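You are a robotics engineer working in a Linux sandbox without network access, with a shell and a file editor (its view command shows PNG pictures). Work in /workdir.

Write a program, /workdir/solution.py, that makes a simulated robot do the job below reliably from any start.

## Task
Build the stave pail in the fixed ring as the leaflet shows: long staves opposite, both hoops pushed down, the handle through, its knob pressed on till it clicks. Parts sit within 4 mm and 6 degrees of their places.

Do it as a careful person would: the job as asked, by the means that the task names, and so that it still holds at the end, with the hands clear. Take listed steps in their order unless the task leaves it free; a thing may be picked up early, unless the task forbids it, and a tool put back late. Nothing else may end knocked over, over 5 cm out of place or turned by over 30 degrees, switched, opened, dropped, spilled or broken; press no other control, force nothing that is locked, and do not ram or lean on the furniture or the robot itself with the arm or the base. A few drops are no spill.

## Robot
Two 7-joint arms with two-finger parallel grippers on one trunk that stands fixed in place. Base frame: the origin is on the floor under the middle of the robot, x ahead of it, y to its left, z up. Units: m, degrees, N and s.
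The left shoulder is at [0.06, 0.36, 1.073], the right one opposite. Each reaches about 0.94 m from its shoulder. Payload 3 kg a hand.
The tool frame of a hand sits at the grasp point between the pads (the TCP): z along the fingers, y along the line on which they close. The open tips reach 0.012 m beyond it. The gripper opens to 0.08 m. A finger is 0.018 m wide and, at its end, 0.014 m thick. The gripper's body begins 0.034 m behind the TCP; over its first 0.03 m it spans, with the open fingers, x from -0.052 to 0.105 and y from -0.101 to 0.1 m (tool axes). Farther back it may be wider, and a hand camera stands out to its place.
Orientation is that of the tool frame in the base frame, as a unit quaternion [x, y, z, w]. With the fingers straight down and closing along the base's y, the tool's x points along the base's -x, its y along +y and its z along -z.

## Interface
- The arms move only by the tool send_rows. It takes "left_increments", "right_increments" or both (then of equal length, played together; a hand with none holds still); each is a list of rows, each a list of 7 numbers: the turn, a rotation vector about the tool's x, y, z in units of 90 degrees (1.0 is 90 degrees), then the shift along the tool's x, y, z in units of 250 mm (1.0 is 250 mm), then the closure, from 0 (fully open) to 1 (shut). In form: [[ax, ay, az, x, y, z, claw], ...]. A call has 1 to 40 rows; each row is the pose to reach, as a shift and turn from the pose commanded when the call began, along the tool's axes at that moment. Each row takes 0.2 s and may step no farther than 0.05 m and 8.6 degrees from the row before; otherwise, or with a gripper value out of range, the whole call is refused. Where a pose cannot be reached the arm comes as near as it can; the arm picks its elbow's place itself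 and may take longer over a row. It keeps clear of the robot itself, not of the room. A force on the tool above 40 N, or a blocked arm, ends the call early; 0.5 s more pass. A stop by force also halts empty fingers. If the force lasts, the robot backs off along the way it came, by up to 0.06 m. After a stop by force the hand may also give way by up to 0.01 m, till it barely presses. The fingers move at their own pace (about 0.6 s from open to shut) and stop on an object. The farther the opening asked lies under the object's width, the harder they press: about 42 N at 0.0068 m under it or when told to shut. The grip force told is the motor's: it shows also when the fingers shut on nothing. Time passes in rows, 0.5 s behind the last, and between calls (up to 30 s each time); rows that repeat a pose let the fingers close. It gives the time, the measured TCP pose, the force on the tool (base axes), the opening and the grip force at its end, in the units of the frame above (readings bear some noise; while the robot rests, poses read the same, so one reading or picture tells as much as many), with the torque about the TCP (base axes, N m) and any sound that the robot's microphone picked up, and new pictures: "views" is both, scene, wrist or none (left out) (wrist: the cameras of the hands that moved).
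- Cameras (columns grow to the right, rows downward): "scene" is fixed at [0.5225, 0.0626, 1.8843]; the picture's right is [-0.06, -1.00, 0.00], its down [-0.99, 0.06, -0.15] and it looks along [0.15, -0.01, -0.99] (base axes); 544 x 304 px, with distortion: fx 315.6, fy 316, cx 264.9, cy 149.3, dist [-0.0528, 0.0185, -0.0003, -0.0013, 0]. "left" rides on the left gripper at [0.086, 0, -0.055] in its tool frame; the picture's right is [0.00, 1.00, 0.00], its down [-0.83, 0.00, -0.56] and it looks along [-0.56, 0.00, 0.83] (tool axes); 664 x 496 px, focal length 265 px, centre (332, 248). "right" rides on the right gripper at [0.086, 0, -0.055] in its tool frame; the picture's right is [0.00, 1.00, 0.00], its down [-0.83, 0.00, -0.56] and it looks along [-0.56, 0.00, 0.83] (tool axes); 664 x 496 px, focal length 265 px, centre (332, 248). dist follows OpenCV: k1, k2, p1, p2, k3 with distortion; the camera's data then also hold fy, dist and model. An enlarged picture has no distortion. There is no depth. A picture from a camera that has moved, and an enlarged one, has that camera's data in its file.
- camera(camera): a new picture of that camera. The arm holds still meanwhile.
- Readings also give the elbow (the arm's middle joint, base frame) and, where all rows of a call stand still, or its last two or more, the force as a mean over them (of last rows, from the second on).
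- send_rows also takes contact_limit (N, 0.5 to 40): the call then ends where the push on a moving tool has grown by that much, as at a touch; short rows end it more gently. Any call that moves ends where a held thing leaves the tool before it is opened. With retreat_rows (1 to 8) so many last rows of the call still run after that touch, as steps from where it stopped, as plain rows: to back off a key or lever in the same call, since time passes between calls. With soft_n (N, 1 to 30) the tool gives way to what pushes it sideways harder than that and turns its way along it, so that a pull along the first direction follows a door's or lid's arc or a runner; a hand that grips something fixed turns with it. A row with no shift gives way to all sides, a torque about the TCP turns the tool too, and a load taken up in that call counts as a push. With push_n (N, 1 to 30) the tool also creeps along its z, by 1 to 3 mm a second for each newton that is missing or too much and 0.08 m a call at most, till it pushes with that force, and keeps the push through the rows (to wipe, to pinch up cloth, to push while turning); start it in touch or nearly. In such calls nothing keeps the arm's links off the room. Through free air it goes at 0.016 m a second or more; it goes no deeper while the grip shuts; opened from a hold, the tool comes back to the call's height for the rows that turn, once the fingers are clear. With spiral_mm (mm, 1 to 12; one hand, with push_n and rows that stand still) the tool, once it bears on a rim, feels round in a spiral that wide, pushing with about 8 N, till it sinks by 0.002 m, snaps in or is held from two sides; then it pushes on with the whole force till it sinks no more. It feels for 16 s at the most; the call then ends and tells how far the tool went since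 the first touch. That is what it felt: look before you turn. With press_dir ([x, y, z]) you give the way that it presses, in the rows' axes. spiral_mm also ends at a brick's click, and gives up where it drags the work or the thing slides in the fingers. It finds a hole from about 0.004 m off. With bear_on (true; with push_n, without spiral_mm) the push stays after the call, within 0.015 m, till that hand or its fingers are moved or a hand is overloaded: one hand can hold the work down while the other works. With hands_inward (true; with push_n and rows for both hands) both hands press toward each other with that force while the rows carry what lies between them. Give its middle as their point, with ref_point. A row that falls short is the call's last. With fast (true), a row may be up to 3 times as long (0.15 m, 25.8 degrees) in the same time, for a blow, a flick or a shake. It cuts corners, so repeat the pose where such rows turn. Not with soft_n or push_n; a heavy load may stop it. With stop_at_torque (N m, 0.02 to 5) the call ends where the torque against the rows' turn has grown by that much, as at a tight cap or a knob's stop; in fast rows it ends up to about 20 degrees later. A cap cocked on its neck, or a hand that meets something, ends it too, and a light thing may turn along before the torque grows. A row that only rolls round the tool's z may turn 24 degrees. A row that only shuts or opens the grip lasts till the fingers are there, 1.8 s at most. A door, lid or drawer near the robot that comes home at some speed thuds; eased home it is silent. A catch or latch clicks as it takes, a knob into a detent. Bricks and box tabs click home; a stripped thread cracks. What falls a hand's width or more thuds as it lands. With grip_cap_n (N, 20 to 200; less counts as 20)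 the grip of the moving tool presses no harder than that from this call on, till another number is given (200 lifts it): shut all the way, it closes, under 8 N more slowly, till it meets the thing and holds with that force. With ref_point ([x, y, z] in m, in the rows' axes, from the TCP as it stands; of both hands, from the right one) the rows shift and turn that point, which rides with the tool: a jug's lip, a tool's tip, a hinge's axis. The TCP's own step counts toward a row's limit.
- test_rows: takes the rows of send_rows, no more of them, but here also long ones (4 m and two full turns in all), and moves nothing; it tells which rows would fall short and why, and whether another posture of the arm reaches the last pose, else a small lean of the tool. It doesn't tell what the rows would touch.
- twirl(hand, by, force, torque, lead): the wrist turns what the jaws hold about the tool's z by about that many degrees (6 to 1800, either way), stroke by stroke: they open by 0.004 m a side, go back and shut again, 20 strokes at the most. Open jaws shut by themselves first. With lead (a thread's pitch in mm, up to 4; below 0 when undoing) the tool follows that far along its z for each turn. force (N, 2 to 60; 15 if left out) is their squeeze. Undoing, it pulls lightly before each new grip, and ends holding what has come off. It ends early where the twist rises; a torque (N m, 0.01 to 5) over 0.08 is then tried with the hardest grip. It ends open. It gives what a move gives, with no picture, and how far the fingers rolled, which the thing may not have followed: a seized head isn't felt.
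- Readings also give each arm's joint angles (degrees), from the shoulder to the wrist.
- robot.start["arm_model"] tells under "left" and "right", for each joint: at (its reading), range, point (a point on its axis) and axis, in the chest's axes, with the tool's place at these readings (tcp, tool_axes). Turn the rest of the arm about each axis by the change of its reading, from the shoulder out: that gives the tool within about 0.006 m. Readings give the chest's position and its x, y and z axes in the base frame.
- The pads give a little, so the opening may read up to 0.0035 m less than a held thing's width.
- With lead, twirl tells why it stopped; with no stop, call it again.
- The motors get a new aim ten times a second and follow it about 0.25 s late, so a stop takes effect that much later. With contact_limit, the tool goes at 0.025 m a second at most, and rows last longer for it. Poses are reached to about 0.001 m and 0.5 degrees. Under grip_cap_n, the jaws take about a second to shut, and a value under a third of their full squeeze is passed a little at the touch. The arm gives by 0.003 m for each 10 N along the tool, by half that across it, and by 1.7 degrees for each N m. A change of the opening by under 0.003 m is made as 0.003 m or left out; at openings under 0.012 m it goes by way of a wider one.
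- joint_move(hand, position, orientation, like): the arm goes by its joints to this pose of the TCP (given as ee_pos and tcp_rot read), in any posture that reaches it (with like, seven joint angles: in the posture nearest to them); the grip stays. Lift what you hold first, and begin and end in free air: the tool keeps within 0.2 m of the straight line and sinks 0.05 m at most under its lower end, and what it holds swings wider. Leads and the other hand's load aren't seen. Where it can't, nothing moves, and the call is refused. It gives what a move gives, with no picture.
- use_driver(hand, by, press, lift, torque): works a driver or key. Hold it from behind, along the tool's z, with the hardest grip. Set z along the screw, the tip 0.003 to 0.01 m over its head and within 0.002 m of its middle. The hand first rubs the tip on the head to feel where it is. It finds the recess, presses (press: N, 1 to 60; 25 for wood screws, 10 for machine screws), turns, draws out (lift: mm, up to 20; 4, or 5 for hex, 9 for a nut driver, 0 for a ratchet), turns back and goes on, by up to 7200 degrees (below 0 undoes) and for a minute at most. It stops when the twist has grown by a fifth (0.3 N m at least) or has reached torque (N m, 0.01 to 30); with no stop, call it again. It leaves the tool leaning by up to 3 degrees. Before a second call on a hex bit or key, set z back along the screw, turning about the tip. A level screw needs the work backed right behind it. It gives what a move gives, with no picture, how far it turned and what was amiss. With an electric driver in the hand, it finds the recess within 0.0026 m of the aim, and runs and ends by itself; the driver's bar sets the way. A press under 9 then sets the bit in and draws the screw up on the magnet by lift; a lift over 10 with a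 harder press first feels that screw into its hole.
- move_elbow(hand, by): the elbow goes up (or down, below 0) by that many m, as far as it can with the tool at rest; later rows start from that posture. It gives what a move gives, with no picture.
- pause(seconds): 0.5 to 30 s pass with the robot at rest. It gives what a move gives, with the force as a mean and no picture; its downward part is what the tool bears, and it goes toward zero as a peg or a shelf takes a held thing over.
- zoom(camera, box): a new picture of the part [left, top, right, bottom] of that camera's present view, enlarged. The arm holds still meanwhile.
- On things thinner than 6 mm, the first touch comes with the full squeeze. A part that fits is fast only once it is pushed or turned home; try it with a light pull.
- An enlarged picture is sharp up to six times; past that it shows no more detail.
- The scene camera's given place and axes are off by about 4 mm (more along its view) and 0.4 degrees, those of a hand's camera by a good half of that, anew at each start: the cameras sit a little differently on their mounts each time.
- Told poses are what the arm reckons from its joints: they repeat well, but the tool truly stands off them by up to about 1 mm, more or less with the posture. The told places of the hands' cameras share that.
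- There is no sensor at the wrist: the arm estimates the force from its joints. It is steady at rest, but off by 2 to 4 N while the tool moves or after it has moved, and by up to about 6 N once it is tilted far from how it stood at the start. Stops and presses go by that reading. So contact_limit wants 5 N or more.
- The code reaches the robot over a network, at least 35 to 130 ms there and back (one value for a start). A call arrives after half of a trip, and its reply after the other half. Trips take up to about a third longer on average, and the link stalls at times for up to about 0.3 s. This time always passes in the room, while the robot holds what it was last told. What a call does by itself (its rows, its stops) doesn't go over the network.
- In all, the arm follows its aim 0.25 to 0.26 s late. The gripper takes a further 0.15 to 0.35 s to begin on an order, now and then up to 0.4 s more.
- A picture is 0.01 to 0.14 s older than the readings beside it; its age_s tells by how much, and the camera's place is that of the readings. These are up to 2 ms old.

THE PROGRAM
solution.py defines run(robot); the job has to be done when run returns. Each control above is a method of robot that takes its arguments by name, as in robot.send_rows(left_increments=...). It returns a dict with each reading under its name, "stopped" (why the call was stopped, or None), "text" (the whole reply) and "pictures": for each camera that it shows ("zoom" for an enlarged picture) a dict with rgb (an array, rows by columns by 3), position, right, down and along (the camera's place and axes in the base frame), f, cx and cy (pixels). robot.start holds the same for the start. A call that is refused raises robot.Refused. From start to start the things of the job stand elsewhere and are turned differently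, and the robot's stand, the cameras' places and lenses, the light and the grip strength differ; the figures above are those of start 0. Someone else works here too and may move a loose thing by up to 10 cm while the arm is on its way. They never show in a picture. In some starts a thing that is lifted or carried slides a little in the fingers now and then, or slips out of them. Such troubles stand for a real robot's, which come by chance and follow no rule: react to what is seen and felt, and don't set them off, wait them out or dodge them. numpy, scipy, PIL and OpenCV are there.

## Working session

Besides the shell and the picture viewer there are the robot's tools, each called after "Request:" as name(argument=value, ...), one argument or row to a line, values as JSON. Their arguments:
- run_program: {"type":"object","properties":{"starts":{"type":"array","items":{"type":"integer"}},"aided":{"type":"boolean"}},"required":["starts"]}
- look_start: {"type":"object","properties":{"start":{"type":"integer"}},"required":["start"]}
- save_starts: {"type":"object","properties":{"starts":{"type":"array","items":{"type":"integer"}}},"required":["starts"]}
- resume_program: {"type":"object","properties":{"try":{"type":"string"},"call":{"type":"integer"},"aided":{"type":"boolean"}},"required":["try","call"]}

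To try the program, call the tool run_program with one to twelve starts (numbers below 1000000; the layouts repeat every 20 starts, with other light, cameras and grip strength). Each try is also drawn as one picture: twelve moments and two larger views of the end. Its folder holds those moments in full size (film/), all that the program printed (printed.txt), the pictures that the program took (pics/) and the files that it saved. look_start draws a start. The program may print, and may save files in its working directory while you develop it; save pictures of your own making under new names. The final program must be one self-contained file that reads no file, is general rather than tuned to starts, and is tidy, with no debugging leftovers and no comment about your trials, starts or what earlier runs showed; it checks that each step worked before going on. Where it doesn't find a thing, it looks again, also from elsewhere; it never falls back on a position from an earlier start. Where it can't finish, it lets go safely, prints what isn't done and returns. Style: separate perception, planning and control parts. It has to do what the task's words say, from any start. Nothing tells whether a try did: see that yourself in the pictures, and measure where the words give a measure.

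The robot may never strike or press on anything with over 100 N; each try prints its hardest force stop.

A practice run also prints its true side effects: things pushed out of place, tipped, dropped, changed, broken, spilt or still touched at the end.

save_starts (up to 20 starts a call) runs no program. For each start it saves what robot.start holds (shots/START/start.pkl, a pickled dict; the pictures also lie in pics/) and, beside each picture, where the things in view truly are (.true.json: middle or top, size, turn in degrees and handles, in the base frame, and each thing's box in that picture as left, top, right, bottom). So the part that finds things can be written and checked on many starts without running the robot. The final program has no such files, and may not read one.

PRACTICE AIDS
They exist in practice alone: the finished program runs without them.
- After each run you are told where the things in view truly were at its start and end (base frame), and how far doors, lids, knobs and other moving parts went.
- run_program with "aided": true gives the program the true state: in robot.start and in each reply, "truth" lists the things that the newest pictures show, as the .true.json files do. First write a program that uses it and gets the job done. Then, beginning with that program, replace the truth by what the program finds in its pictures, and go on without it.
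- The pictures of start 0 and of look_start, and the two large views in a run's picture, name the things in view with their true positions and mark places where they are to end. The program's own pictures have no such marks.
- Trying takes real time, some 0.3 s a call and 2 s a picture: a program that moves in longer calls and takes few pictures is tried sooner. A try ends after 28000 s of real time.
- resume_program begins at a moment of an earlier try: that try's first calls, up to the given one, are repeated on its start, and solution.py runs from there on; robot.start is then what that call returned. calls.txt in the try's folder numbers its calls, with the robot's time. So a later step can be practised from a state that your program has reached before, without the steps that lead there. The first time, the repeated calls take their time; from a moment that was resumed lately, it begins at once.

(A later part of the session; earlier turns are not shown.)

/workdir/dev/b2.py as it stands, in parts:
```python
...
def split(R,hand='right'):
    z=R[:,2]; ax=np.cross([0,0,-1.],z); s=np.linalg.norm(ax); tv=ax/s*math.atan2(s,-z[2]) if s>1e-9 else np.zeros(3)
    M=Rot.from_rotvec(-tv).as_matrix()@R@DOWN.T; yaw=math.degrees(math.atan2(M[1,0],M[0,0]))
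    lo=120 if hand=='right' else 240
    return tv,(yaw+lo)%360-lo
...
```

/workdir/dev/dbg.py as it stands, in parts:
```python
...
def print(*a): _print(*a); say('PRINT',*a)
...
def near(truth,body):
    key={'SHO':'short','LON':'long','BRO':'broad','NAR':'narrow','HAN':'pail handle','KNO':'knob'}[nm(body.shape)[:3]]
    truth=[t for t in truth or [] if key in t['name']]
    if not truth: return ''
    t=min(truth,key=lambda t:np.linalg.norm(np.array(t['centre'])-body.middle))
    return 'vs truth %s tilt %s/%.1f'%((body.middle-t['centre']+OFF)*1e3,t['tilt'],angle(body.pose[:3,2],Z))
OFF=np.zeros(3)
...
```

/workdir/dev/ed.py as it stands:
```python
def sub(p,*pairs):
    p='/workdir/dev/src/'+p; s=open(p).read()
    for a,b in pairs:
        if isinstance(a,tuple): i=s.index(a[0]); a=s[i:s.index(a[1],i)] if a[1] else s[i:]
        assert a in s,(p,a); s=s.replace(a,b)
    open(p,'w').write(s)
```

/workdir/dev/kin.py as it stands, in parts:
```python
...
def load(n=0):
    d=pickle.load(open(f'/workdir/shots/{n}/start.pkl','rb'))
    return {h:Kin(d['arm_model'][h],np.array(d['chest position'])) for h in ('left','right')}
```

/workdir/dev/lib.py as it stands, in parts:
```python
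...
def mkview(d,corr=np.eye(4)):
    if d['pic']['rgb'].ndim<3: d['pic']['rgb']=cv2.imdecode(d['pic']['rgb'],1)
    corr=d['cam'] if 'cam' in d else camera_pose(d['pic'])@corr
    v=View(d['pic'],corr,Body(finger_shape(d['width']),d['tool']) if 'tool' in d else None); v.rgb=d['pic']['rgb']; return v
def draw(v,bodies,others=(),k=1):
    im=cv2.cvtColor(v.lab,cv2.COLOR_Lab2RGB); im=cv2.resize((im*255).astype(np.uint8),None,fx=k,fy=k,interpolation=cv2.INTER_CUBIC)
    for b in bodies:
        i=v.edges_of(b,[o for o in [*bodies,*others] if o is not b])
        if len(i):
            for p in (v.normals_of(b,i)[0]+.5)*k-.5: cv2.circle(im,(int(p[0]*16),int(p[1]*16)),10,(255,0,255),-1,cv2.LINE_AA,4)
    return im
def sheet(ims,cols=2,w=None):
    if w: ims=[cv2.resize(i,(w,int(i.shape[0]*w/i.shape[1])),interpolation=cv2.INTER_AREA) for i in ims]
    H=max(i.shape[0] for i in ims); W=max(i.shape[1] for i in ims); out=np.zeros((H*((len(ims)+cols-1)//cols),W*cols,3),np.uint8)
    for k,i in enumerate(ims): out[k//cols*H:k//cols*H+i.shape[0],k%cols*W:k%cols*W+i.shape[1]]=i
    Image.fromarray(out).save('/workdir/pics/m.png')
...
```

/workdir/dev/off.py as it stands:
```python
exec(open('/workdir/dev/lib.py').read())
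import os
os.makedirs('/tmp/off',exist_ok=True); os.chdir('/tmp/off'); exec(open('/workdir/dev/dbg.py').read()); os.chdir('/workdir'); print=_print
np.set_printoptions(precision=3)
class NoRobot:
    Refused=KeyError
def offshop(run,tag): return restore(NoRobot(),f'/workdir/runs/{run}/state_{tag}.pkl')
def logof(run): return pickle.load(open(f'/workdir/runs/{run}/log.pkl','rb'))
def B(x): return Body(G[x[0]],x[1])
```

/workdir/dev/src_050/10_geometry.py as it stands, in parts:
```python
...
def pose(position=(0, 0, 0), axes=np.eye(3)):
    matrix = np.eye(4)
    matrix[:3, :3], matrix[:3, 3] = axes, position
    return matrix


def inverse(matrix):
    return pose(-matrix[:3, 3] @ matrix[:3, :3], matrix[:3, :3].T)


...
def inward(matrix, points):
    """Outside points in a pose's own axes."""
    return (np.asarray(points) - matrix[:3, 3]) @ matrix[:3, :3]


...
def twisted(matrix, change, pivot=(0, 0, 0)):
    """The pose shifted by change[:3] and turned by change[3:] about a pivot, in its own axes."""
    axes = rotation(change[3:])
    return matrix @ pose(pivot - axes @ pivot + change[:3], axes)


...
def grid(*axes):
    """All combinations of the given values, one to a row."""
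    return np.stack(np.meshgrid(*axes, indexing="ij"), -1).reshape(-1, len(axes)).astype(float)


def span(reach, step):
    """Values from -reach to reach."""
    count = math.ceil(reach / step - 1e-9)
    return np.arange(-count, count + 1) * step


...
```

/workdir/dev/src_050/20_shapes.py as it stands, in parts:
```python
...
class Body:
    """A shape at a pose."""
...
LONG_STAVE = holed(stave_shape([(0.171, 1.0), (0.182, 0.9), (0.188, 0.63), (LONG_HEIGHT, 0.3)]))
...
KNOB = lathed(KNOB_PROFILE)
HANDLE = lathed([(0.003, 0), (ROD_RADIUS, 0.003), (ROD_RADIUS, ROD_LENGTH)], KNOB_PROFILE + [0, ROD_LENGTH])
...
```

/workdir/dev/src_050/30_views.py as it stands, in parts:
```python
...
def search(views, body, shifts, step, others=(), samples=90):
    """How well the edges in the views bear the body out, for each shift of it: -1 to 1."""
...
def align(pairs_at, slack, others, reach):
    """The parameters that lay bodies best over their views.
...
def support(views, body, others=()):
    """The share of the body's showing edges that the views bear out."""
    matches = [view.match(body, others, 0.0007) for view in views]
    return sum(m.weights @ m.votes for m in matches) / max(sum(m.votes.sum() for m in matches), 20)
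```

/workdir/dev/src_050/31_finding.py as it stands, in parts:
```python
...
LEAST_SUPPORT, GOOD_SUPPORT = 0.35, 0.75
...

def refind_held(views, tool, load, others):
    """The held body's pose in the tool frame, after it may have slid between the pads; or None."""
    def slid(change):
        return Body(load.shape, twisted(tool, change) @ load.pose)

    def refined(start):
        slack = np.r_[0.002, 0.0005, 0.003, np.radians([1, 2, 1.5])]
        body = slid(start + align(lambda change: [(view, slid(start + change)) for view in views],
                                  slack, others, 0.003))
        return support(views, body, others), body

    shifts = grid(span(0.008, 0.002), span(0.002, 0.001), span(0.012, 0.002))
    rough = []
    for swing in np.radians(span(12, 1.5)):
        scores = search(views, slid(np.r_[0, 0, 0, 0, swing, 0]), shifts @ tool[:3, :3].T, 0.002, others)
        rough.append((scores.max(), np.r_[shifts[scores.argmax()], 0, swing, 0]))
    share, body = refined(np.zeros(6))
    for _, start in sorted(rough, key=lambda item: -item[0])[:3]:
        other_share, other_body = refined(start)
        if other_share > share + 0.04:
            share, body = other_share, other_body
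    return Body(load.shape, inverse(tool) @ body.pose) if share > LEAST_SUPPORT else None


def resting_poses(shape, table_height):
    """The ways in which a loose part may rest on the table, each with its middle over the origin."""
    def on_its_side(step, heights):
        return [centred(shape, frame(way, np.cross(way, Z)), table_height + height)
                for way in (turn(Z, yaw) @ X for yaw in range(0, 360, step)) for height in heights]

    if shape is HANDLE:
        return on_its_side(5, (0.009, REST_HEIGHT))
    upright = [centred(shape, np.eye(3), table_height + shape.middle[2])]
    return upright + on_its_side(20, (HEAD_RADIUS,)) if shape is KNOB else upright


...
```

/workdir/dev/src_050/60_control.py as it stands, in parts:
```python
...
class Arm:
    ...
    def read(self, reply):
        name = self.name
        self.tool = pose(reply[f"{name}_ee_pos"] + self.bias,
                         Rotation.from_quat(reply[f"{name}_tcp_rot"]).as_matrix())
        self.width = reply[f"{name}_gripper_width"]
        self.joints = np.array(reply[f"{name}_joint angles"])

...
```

```bash
cd /workdir; grep -n "held LON\|^.*=== seat\|stands" runs/051_start31/dbg.txt | head -30; grep -n "KNO\|reg r" runs/051_start3[126]/dbg.txt | cut -c1-200 | tail -50
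```

```text
10:[92] === seat -90
12:[102] held LON shift [ 0.6  0.1 -0.2] turn [-0.3 -0.3 -0.3] sup 0.76 vs truth [ 0.3 -0.5 -0.5] tilt 0/0.3
13:[107] held LON shift [-3.8  0.8  2.7] turn [-1.3  0.8 -1.6] sup 0.70 vs truth [ 0.   1.7 -0.3] tilt 1/1.0
14:[109] held LON shift [ 0.8 -0.5 -0.3] turn [-1.7 -0.3 -1.9] sup 0.75 vs truth [0.1 0.6 0.2] tilt 1/0.7
16:[113] PRINT The stave stands 10 mm high; trying again
17:[115] held LON shift [ 0.9 -0.5 -0.5] turn [-1.8 -0.1 -2.3] sup 0.84 vs truth [ 0.1  0.1 -0.3] tilt 0/0.1
19:[146] === seat 90
21:[158] held LON shift [ 0.7  0.3 -0.5] turn [ 0.2  0.  -0. ] sup 0.86 vs truth [ 0.5 -0.3 -0.2] tilt 0/0.2
22:[165] held LON shift [-0.2 -0.7 -0.3] turn [-0.   2.5  0. ] sup 0.88 vs truth [-0.2 -0.2  1. ] tilt 3/2.9
23:[167] held LON shift [ 0.  -0.1  0.1] turn [ 0.1 -0.   0. ] sup 0.90 vs truth [0.2 0.  1.1] tilt 0/0.1
25:[198] === seat -54
32:[228] === seat -18
45:[294] === seat 18
61:[373] === seat 54
73:[433] === seat -126
79:[466] === seat 126
85:[498] === seat -162
98:[560] === seat 162
runs/051_start32/dbg.txt:137:[819] reg r [ 0.2 -0.2 -0.1] 0.84 0.78
runs/051_start32/dbg.txt:140:[825] reg r [ 0.3 -0.3 -0.1] 0.82 0.80
runs/051_start32/dbg.txt:143:[828] reg r [ 0.4 -0.4 -0.1] 0.81 0.80
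runs/051_start32/dbg.txt:146:[834] reg r [ 0.4 -0.3 -0.1] 0.82 0.76
runs/051_start32/dbg.txt:149:[840] reg r [ 0.3 -0.3 -0. ] 0.84 0.75
runs/051_start32/dbg.txt:152:[846] reg r [ 0.8 -0.7 -0.2] 0.84 0.78
runs/051_start32/dbg.txt:155:[852] reg r [ 0.8 -0.7 -0.2] 0.85 0.78
runs/051_start32/dbg.txt:158:[858] reg r [ 0.8 -0.8 -0.2] 0.83 0.79
runs/051_start32/dbg.txt:161:[864] reg r [ 0.1 -0.2  0.1] 0.85 0.81
runs/051_start32/dbg.txt:164:[870] reg r [ 0.2 -0.3  0. ] 0.86 0.80
runs/051_start32/dbg.txt:167:[876] reg r [ 0.8 -0.9 -0.1] 0.89 0.81
runs/051_start32/dbg.txt:170:[882] reg r [ 0.8 -1.1 -0.1] 0.85 0.79
runs/051_start32/dbg.txt:175:[887] footprints KNOB [(634, 16, 748), (644, 76, 749), (644, 182, 749)]
runs/051_start32/dbg.txt:176:[897] resting KNOB [635.2  15.2 749. ] sup 0.83 vs truth [ 0.1 -0.   0. ] tilt 0/0.1
runs/051_start32/dbg.txt:177:[903] resting KNOB [635.3  15.1 749.1] sup 0.83 vs truth [ 0.2 -0.   0.1] tilt 0/0.1
runs/051_start32/dbg.txt:178:[907] held KNO shift [ 0.3 -0.2 -0.4] turn [ 0.1  0.4 -0. ] sup 0.88 vs truth [ 0.4 -0.   0.3] tilt 0/0.5
runs/051_start32/dbg.txt:179:[916] held KNO shift [ 0.9  1.1 -1.7] turn [0.2 0.5 0. ] sup 0.82 vs truth [ 0.3 -1.7  1. ] tilt 89/90.5
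runs/051_start32/dbg.txt:180:[916] reg r [-0.2 -0.2 -0.4] 0.80
runs/051_start32/dbg.txt:181:[921] held KNO shift [ 0.4  0.1 -0. ] turn [-0.   0.1  0. ] sup 0.83 vs truth [ 0.5 -1.5  1.1] tilt 89/90.4
runs/051_start32/dbg.txt:182:[921] reg r [-0.1 -0.1 -0.4] 0.78
runs/051_start32/dbg.txt:214:[970] reg r [ 0.1 -0.1 -0.4] 0.86 0.77
runs/051_start36/dbg.txt:126:[773] reg r [-0.5  0.6  0.3] 0.75 0.80
runs/051_start36/dbg.txt:129:[779] reg r [-0.4  0.5  0.4] 0.74 0.80
runs/051_start36/dbg.txt:132:[785] reg r [-0.4  0.6  0.4] 0.79 0.80
runs/051_start36/dbg.txt:135:[791] reg r [0.2 0.1 0.3] 0.79 0.84
runs/051_start36/dbg.txt:138:[797] reg r [-0.4  0.6  0.4] 0.81 0.82
runs/051_start36/dbg.txt:141:[803] reg r [0.4 0.2 0.1] 0.85 0.81
runs/051_start36/dbg.txt:144:[809] reg r [0.2 0.3 0.2] 0.86 0.79
runs/051_start36/dbg.txt:147:[815] reg r [0.3 0.2 0.2] 0.88 0.81
runs/051_start36/dbg.txt:150:[821] reg r [0.4 0.1 0.2] 0.86 0.81
runs/051_start36/dbg.txt:153:[827] reg r [0.4 0.1 0.2] 0.84 0.81
runs/051_start36/dbg.txt:156:[833] reg r [0.2 0.2 0.3] 0.89 0.84
runs/051_start36/dbg.txt:159:[839] reg r [0.1 0.4 0.3] 0.87 0.84
runs/051_start36/dbg.txt:162:[845] reg r [0.  0.4 0.4] 0.87 0.83
runs/051_start36/dbg.txt:165:[851] reg r [-0.6  0.3  0.6] 0.91 0.84
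runs/051_start36/dbg.txt:168:[857] reg r [-0.2  0.5  0.5] 0.91 0.82
runs/051_start36/dbg.txt:171:[863] reg r [-0.1  0.4  0.4] 0.91 0.85
runs/051_start36/dbg.txt:176:[868] footprints KNOB [(632, -27, 750), (646, 74, 751), (640, 182, 751)]
runs/051_start36/dbg.txt:177:[875] resting KNOB [631.4 -27.1 750.7] sup 0.82 vs truth [-0.5  0.   0.4] tilt 0/0.5
runs/051_start36/dbg.txt:178:[881] resting KNOB [631.6 -27.  750.9] sup 0.83 vs truth [-0.4  0.1  0.6] tilt 0/0.1
runs/051_start36/dbg.txt:179:[885] held KNO shift [-0.2  0.9  0.4] turn [ 0.1 -0.6 -0.1] sup 0.85 vs truth [-0.6 -0.6 -0.4] tilt 0/0.4
runs/051_start36/dbg.txt:180:[894] held KNO shift [ 0.6 -0.4 -0.1] turn [-0.2  1.3 -0. ] sup 0.81 vs truth [ 0.2 -0.6  1.5] tilt 90/91.3
runs/051_start36/dbg.txt:181:[894] reg r [-0.2 -0.3  0.2] 0.79
runs/051_start36/dbg.txt:182:[899] held KNO shift [-0.   0.4  0. ] turn [ 0.   0.1 -0.1] sup 0.76 vs truth [ 0.1 -0.8  1.5] tilt 90/90.4
runs/051_start36/dbg.txt:183:[899] reg r [-0.   0.1  0.1] 0.80
runs/051_start36/dbg.txt:193:[916] held KNO shift [-0.3  0.  -0.5] turn [ 0.2  2.7 -0.1] sup 0.77 vs truth [-0.2 -0.5  1.6] tilt 92/92.7
runs/051_start36/dbg.txt:194:[916] reg r [-0.1  0.1 -0.2] 0.82
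runs/051_start36/dbg.txt:195:[921] held KNO shift [-0.1  0.2  0.4] turn [-0.1  0.1 -0. ] sup 0.76 vs truth [0.3 0.2 1.8] tilt 90/90.8
runs/051_start36/dbg.txt:196:[921] reg r [-0.1  0.1 -0.3] 0.77
runs/051_start36/dbg.txt:227:[970] reg r [-0.  -0.1  0.6] 0.80 0.78
```

```bash
cd /workdir; cat > dev/e1.py <<'EOF'
exec(open('/workdir/dev/ed.py').read())
sub('31_finding.py',(('def refind_held(','def resting_poses'),'''def refind_held(views, tool, load, others):
    """The held body's pose in the tool frame, after it may have slid between the pads; or None."""
    def slid(change):
        return Body(load.shape, twisted(tool, change) @ load.pose)

    def refined(start):
        slack = np.r_[0.002, 0.0005, 0.003, np.radians([1, 2, 1.5])]
        end = start + align(lambda change: [(view, slid(start + change)) for view in views], slack, others, 0.003)
        return support(views, slid(end), others), end

    def likeliest(turns, count):
        shifts = grid(span(0.008, 0.002), span(0.002, 0.001), span(0.012, 0.002))
        rough = []
        for turned in np.radians(turns):
            scores = search(views, slid(np.r_[0, 0, 0, turned]), shifts @ tool[:3, :3].T, 0.002, others)
            rough.append((scores.max(), np.r_[shifts[scores.argmax()], turned]))
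        return [start for _, start in sorted(rough, key=lambda item: -item[0])[:count]]

    share, best = refined(np.zeros(6))
    starts = likeliest(grid([0], span(12, 1.5), [0]), 3)
    if load.shape is LONG_STAVE and share < 0.85:
        starts += likeliest(grid(span(6, 3), span(6, 3), span(6, 3)), 3)
    for other_share, other in map(refined, starts):
        if other_share > share + 0.04:
            share, best = other_share, other
    while (again := refined(best))[0] > share + 0.015:
        share, best = again
    return Body(load.shape, inverse(tool) @ slid(best).pose) if share > LEAST_SUPPORT else None


'''))
EOF
python3 dev/e1.py; cat > dev/t4.py <<'EOF'
exec(open('/workdir/dev/off.py').read())
np.set_printoptions(precision=1)
for run in sys.argv[2:]:
  L=logof(run); t0=time.time()
  try: S=offshop(run,'0')
  except Exception as e: pass
  for e in L:
    if e['fn']=='refind_held' and e['args'][1][0][:3] in sys.argv[1]:
        vs=[mkview(d) for d in e['views']]; tool,load,oth=e['args'][0],B(e['args'][1]),[B(x) for x in e['args'][2]]
        t=time.time(); r=refind_held(vs,tool,load,oth); t=time.time()-t
        tr=[x for d in e['views'] for x in d.get('truth') or []]
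        old=Body(load.shape,tool@e['out']); b=Body(r.shape,tool@r.pose); d=r.pose@inverse(load.pose)
        print(run[4:],e['views'][0]['call'],'shift',d[:3,3]*1e3,'turn',np.degrees(Rotation.from_matrix(d[:3,:3]).as_rotvec()),'sup %.2f (%.2f)'%(support(vs,b,oth),support(vs,old,oth)),near(tr,b)[9:],'| old',near(tr,old)[9:],'%.1fs'%t)
EOF
python3 dev/t4.py LON 051_start31 051_start20 051_start22 051_start29 051_start32 051_start36
```

```text
start31 102 shift [ 0.6  0.1 -0.2] turn [-0.3 -0.3 -0.3] sup 0.73 (0.74) [ 0.3 -0.5 -0.5] tilt 0/0.3 | old [ 0.3 -0.5 -0.5] tilt 0/0.3 0.7s
start31 107 shift [-2.1  0.1  2.1] turn [-4.9  0.3 -5.9] sup 0.88 (0.70) [ 0.6  0.5 -0.8] tilt 1/0.7 | old [ 0.   1.7 -0.3] tilt 1/1.0 0.9s
start31 109 shift [ 1.5 -1.2 -0.5] turn [-5.  -0.3 -5.9] sup 0.90 (0.74) [ 0.4 -0.3 -0. ] tilt 1/1.1 | old [0.1 0.6 0.2] tilt 1/0.7 0.9s
start31 115 shift [ 1.  -0.5 -0.5] turn [-1.9 -0.1 -2.4] sup 0.84 (0.84) [ 0.1  0.1 -0.3] tilt 0/0.1 | old [ 0.1  0.1 -0.3] tilt 0/0.1 0.9s
start31 158 shift [ 0.7  0.3 -0.5] turn [ 0.2 -0.  -0. ] sup 0.85 (0.85) [ 0.5 -0.3 -0.2] tilt 0/0.2 | old [ 0.5 -0.3 -0.2] tilt 0/0.2 0.2s
start31 165 shift [-0.5 -0.3  1.6] turn [2.6 6.6 3.2] sup 0.91 (0.87) [ 4.6 -6.9  0.1] tilt 3/8.0 | old [-0.2 -0.2  1. ] tilt 3/2.9 0.8s
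start31 167 shift [ 0.1 -0.1  0.1] turn [ 0.1 -0.   0. ] sup 0.89 (0.89) [0.2 0.1 1.2] tilt 0/0.1 | old [0.2 0.  1.1] tilt 0/0.1 0.2s
start20 103 shift [ 0.  -0.2 -0.6] turn [-0.   0.3 -0.4] sup 0.86 (0.86) [-0.6 -1.6  0. ] tilt 0/0.3 | old [-0.6 -1.6  0. ] tilt 0/0.3 0.2s
start22 100 shift [-0.3 -1.1  1.4] turn [-0.1  0.2  0.5] sup 0.70 (0.70) [ 1.   0.5 -0.3] tilt 1/0.4 | old [ 1.   0.6 -0.3] tilt 1/0.4 0.7s
start22 105 shift [ 0.8 -0.2 -1.4] turn [-0.3 -0.   0. ] sup 0.83 (0.83) [ 0.4  1.5 -0.9] tilt 0/0.2 | old [ 0.4  1.5 -0.8] tilt 0/0.2 0.8s
start22 107 shift [ 0.1 -0.1  0.1] turn [-0.  -0.  -0.1] sup 0.83 (0.83) [ 0.7  1.1 -0.8] tilt 0/0.4 | old [ 0.7  1.1 -0.8] tilt 0/0.4 0.8s
start29 100 shift [-0.8 -0.9  0.3] turn [ 0.2 -0.   1. ] sup 0.79 (0.79) [ 0.3 -0.3  0.2] tilt 0/0.5 | old [ 0.3 -0.3  0.3] tilt 0/0.4 0.7s
start29 105 shift [ 1.3  0.5 -1.3] turn [-0.4  0.1 -0.3] sup 0.85 (0.85) [ 0.4 -0.6  0.4] tilt 0/0.3 | old [ 0.4 -0.6  0.4] tilt 0/0.3 0.8s
start29 107 shift [-0.  -0.2  0. ] turn [-0.  -0.1 -0. ] sup 0.84 (0.85) [ 0.  -0.5  0.3] tilt 0/0.3 | old [ 0.  -0.5  0.3] tilt 0/0.3 0.9s
start29 152 shift [ 0.7  0.4 -0.3] turn [-0.8  0.1  0.1] sup 0.86 (0.86) [ 0.2 -0.8  0.6] tilt 0/0.3 | old [ 0.2 -0.7  0.6] tilt 0/0.3 0.2s
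start29 159 shift [-0.2  0.2 -0.6] turn [-0.3 -0.   0. ] sup 0.90 (0.90) [-0.2  0.6  1.3] tilt 0/0.1 | old [-0.2  0.6  1.2] tilt 0/0.1 0.2s
start29 161 shift [ 0.1 -0.1 -0. ] turn [ 0.1 -0.   0.1] sup 0.85 (0.84) [-0.2  0.   1. ] tilt 0/0.4 | old [-0.2  0.   1.1] tilt 0/0.4 0.8s
start32 101 shift [-0.7 -1.1 -0.1] turn [-0.   0.2  0.4] sup 0.70 (0.71) [ 0.6 -0.7 -0.5] tilt 0/0.4 | old [ 0.6 -0.7 -0.5] tilt 0/0.4 0.7s
start32 106 shift [ 0.8  0.4 -0.3] turn [-0.5 -0.1 -0.3] sup 0.84 (0.84) [-0.1 -0.1 -0. ] tilt 1/0.5 | old [-0.1 -0.1 -0. ] tilt 1/0.5 0.9s
start32 108 shift [ 0.1 -0.2  0. ] turn [ 0.1 -0.  -0.1] sup 0.86 (0.86) [ 0.3 -0.2  0.1] tilt 0/0.1 | old [ 0.3 -0.2  0.1] tilt 0/0.1 0.2s
start32 154 shift [2.  0.1 0.2] turn [-0.2 -0.2  0. ] sup 0.87 (0.87) [0.7 0.2 1.4] tilt 0/0.2 | old [0.7 0.2 1.4] tilt 0/0.2 0.2s
start32 161 shift [-0.3  0.4 -0.1] turn [-0.  -0.  -0.1] sup 0.90 (0.91) [ 0.3 -0.8  1.5] tilt 0/0.2 | old [ 0.3 -0.9  1.7] tilt 0/0.3 0.2s
start32 163 shift [-0.4  0.1 -0. ] turn [ 0.  -0.1 -0.1] sup 0.88 (0.88) [-0.2 -0.4  1.8] tilt 0/0.5 | old [-0.2 -0.4  1.9] tilt 0/0.5 0.2s
start36 103 shift [ 0.1 -0.7  0.8] turn [-0.3  0.2 -0.3] sup 0.88 (0.88) [-0.2 -0.3 -0.9] tilt 0/0.5 | old [-0.2 -0.3 -0.9] tilt 0/0.5 0.2s
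start36 109 shift [-0.3  0.7 -0.2] turn [-0.1 -0.1  1.2] sup 0.79 (0.79) [-1.7  0.4  0. ] tilt 0/0.7 | old [-1.7  0.4  0.1] tilt 0/0.7 0.7s
start36 111 shift [-0.5  0.5  0.1] turn [ 0.3 -0.  -0.2] sup 0.85 (0.81) [-1.5  0.1 -0.3] tilt 1/0.2 | old [-1.7  0.1 -0.3] tilt 1/0.3 0.7s
start36 154 shift [ 1.   0.2 -1. ] turn [-0.3  0.3  0.3] sup 0.81 (0.81) [-0.4  0.2  0.4] tilt 1/0.3 | old [-0.4  0.2  0.4] tilt 1/0.3 0.6s
start36 161 shift [ 0.  -0.1  0.8] turn [ 0.1 -0.1  0.2] sup 0.80 (0.79) [-0.3 -0.2  0.8] tilt 0/0.3 | old [-0.3 -0.2  0.8] tilt 0/0.3 0.8s
start36 163 shift [ 0.3 -0.  -0. ] turn [-0.1  0.   0. ] sup 0.77 (0.77) [-0.   0.1  0.1] tilt 0/0.3 | old [0.  0.1 0. ] tilt 0/0.3 0.9s
```

```bash
cd /workdir; cat > dev/e1.py <<'EOF'
exec(open('/workdir/dev/ed.py').read())
sub('31_finding.py',(('def refind_held(','def resting_poses'),'''def refind_held(views, tool, load, others):
    """The held body's pose in the tool frame, after it may have slid between the pads; or None."""
    def slid(change):
        return Body(load.shape, twisted(tool, change) @ load.pose)

    def refined(start):
        slack = np.r_[0.002, 0.0005, 0.003, np.radians([1, 2, 1.5])]
        end = start + align(lambda change: [(view, slid(start + change)) for view in views], slack, others, 0.003)
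        return support(views, slid(end), others), end

    def likeliest(turns):
        shifts = grid(span(0.008, 0.002), span(0.002, 0.001), span(0.012, 0.002))
        rough = []
        for turned in np.radians(turns):
            scores = search(views, slid(np.r_[0, 0, 0, turned]), shifts @ tool[:3, :3].T, 0.002, others)
            rough.append((scores.max(), np.r_[shifts[scores.argmax()], turned]))
        return [start for _, start in sorted(rough, key=lambda item: -item[0])[:3]]

    slides = [(grid([0], span(12, 1.5), [0]), 0.04)]
    if load.shape is LONG_STAVE:
        slides.append((grid(span(6, 3), span(6, 3), span(6, 3)), 0.09))
    share, best = refined(np.zeros(6))
    for turns, margin in slides:
        other_share, other = max(map(refined, likeliest(turns)), key=lambda item: item[0])
        if other_share > share + margin:
            share, best = other_share, other
    while (again := refined(best))[0] > share + 0.015:
        share, best = again
    return Body(load.shape, inverse(tool) @ slid(best).pose) if share > LEAST_SUPPORT else None


'''))
EOF
python3 dev/e1.py; python3 dev/t4.py LON 051_start31 051_start36 | cut -c1-170;  python3 dev/t4.py SHO 051_start31 051_start36 051_start29 051_start32 > /tmp/o.txt; wc -l /tmp/o.txt; python3 - <<'EOF'
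import re,numpy as np
for l in open('/tmp/o.txt'):
    v=[np.array(x.split(),float) for x in re.findall(r'\[([^\]]*)\]',l)]
    if len(v)==4 and (np.linalg.norm(v[2])>2 or np.linalg.norm(v[2]-v[3])>.5): print(l[:170],end='')
EOF
```

```text
start31 102 shift [ 0.6  0.1 -0.2] turn [-0.3 -0.3 -0.3] sup 0.73 (0.74) [ 0.3 -0.5 -0.5] tilt 0/0.3 | old [ 0.3 -0.5 -0.5] tilt 0/0.3 0.6s
start31 107 shift [-2.   0.2  2.1] turn [-5.6  0.3 -6.9] sup 0.91 (0.70) [ 0.6  0.5 -0.8] tilt 1/0.7 | old [ 0.   1.7 -0.3] tilt 1/1.0 0.8s
start31 109 shift [ 1.5 -1.2 -0.5] turn [-5.  -0.3 -5.9] sup 0.90 (0.74) [ 0.4 -0.3 -0. ] tilt 1/1.1 | old [0.1 0.6 0.2] tilt 1/0.7 0.9s
start31 115 shift [ 1.  -0.5 -0.5] turn [-1.9 -0.1 -2.4] sup 0.84 (0.84) [ 0.1  0.1 -0.3] tilt 0/0.1 | old [ 0.1  0.1 -0.3] tilt 0/0.1 0.9s
start31 158 shift [ 0.7  0.3 -0.5] turn [ 0.2 -0.  -0. ] sup 0.85 (0.85) [ 0.5 -0.3 -0.2] tilt 0/0.2 | old [ 0.5 -0.3 -0.2] tilt 0/0.2 0.6s
start31 165 shift [-0.2 -0.7 -0.3] turn [-0.   2.5  0. ] sup 0.87 (0.87) [-0.2 -0.2  1. ] tilt 3/2.9 | old [-0.2 -0.2  1. ] tilt 3/2.9 0.8s
start31 167 shift [ 0.1 -0.1  0.1] turn [ 0.1 -0.   0. ] sup 0.89 (0.89) [0.2 0.1 1.2] tilt 0/0.1 | old [0.2 0.  1.1] tilt 0/0.1 0.8s
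start36 103 shift [ 0.1 -0.7  0.8] turn [-0.3  0.2 -0.3] sup 0.88 (0.88) [-0.2 -0.3 -0.9] tilt 0/0.5 | old [-0.2 -0.3 -0.9] tilt 0/0.5 0.7s
start36 109 shift [-0.3  0.7 -0.2] turn [-0.1 -0.1  1.2] sup 0.79 (0.79) [-1.7  0.4  0. ] tilt 0/0.7 | old [-1.7  0.4  0.1] tilt 0/0.7 0.8s
start36 111 shift [-0.5  0.5  0.1] turn [ 0.3 -0.  -0.2] sup 0.85 (0.81) [-1.5  0.1 -0.3] tilt 1/0.2 | old [-1.7  0.1 -0.3] tilt 1/0.3 0.8s
start36 154 shift [ 1.   0.2 -1. ] turn [-0.3  0.3  0.3] sup 0.81 (0.81) [-0.4  0.2  0.4] tilt 1/0.3 | old [-0.4  0.2  0.4] tilt 1/0.3 0.6s
start36 161 shift [ 0.  -0.1  0.8] turn [ 0.1 -0.1  0.2] sup 0.80 (0.79) [-0.3 -0.2  0.8] tilt 0/0.3 | old [-0.3 -0.2  0.8] tilt 0/0.3 0.8s
start36 163 shift [ 0.3 -0.  -0. ] turn [-0.1  0.   0. ] sup 0.77 (0.77) [-0.   0.1  0.1] tilt 0/0.3 | old [0.  0.1 0. ] tilt 0/0.3 0.8s
120 /tmp/o.txt
```

```bash
cd /workdir; rm -f pics/m.png; cat > dev/t5.py <<'EOF'
exec(open('/workdir/dev/off.py').read())
np.set_printoptions(precision=1)
ims=[]
for run in ('051_start36','051_start32','051_start31'):
  L=logof(run); S=offshop(run,'0')
  es=[e for e in L if e['fn']=='refind_held' and e['args'][1][0]=='KNOB']
  for e in es[:3]:
    vs=[mkview(d) for d in e['views']]; tool,load,oth=e['args'][0],B(e['args'][1]),[B(x) for x in e['args'][2]]
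    tr=[x for d in e['views'] for x in d.get('truth') or []]; b=Body(KNOB,tool@e['out'])
    k=[t for t in tr if 'knob' in t['name']][0]; h=[t for t in tr if t['name']=='pail handle']
    print(run,e['views'][0]['call'],'true in tool',inward(tool,np.array(k['centre'])-OFF)*1e3,'est',inward(tool,b.middle)*1e3,'tool z',tool[:3,2],'x',tool[:3,0],'handle',h and h[0]['centre'],[o.middle+OFF for o in oth if o.shape is HANDLE and 0], k['centre'])
    if e is es[2]: ims+= [draw(vs[0],[],oth),draw(vs[0],[b]+[o for o in oth if o.shape is HANDLE],oth)]
sheet(ims[:4],2)
EOF
python3 dev/t5.py; sed -n 180,200p runs/051_start36/dbg.txt | cut -c1-170
```

```text
051_start36 885 true in tool [-0.4  1.6  4.9] est [-0.8  0.9  5.3] tool z [-0. -0. -1.] x [-0.3  0.9 -0. ] handle [0.81, 0.103, 0.92] [] [0.633, -0.026, 0.81]
051_start36 894 true in tool [-1.6  0.6  5.7] est [-0.1  0.5  5.2] tool z [0. 1. 0.] x [ 0.2 -0.   1. ] handle [0.81, 0.103, 0.92] [] [0.809, -0.007, 0.919]
051_start36 899 true in tool [-1.6  1.   6.1] est [-0.1  0.9  5.2] tool z [ 0.  1. -0.] x [0.2 0.  1. ] handle [0.81, 0.103, 0.92] [] [0.809, -0.007, 0.919]
051_start32 907 true in tool [ 0.6 -0.8  5. ] est [ 0.3 -0.7  4.7] tool z [-0.  0. -1.] x [-0.9  0.3  0. ] handle [0.811, 0.102, 0.92] [] [0.635, 0.015, 0.81]
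051_start32 916 true in tool [ 0.3 -0.   4.7] est [1.2 0.3 3. ] tool z [ 0.  1. -0.] x [0. 0. 1.] handle [0.811, 0.102, 0.92] [] [0.811, -0.009, 0.921]
051_start32 921 true in tool [ 0.5 -0.1  4.5] est [1.6 0.4 3. ] tool z [ 0.  1. -0.] x [-0.  0.  1.] handle [0.811, 0.102, 0.92] [] [0.81, -0.008, 0.92]
051_start31 918 true in tool [-0.4  0.9  6. ] est [1.  1.1 5.5] tool z [ 0.   0.1 -1. ] x [-0.2 -1.  -0.1] handle [0.812, 0.103, 0.919] [] [0.725, -0.017, 0.81]
051_start31 928 true in tool [ 0.4 -1.2  5.9] est [ 1.5 -0.9  5.6] tool z [ 0.   1.  -0.1] x [-0.2  0.1  1. ] handle [0.812, 0.103, 0.919] [] [0.811, -0.007, 0.919]
051_start31 933 true in tool [ 0.7 -0.9  6.4] est [ 1.8 -0.8  5.8] tool z [ 0.   1.  -0.1] x [-0.2  0.1  1. ] handle [0.812, 0.103, 0.919] [] [0.814, -0.008, 0.919]
[894] held KNO shift [ 0.6 -0.4 -0.1] turn [-0.2  1.3 -0. ] sup 0.81 vs truth [ 0.2 -0.6  1.5] tilt 90/91.3
[894] reg r [-0.2 -0.3  0.2] 0.79
[899] held KNO shift [-0.   0.4  0. ] turn [ 0.   0.1 -0.1] sup 0.76 vs truth [ 0.1 -0.8  1.5] tilt 90/90.4
[899] reg r [-0.   0.1  0.1] 0.80
[903]    both [811.2 188.5 921.1] [809.4  -4.1 919.3] [ 0.1  0.1 -0.3] [0.5 0.2 7.2]
[904]    both [811.2 188.5 921.1] [808.5  -2.6 919. ] [ 0.2  0.3 -0.2] [-0.6  0.1  6.2]
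[905]    both [811.2 188.4 921.1] [809.   -1.1 918.8] [ 0.2  0.1 -0.2] [-0.8 -0.8  5.6]
[906]    both [811.2 188.5 921. ] [809.3   0.9 920. ] [-0.1  0.1 -0.5] [-0.8  0.3  4.9]
[907]    both [811.1 189.1 921. ] [809.4   1.5 919.5] [-0.1  0.5 -0.6] [-0.1 -0.7  6.8]
[908]    both [811.  189.4 921. ] [809.3   2.2 919.5] [-0.4  2.2 -0.7] [ 1.1 -2.8  8.1]
[909]    both [811.3 189.  921.4] [809.7   2.2 919.1] [-0.9  5.6 -0.2] [ 0.2 -5.3  6.4]
[910]    both [811.2 187.9 921.4] [809.5   1.  918.9] [-0.7  1.3 -0.7] [0.7 0.3 6.2]
[911] PRINT The knob has not clicked; trying again
[916] held KNO shift [-0.3  0.  -0.5] turn [ 0.2  2.7 -0.1] sup 0.77 vs truth [-0.2 -0.5  1.6] tilt 92/92.7
[916] reg r [-0.1  0.1 -0.2] 0.82
[921] held KNO shift [-0.1  0.2  0.4] turn [-0.1  0.1 -0. ] sup 0.76 vs truth [0.3 0.2 1.8] tilt 90/90.8
[921] reg r [-0.1  0.1 -0.3] 0.77
[925]    both [811.3 188.2 921.2] [809.6  -4.2 922.1] [-0.8  1.4 -0.1] [-0.8 -0.7  5.2]
[926]    both [811.3 188.2 921.3] [809.9  -2.7 922.4] [-0.8  1.1  0.2] [-0.4 -0.1  4.8]
[927]    both [811.4 188.1 921.4] [808.9  -1.1 922.5] [-0.7  1.4  0.1] [ 0.4 -0.4  6.1]
[928]    both [811.3 188.  921.1] [809.7   1.  921.4] [-0.6  1.3  0.4] [0.9 2.  5.9]
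```

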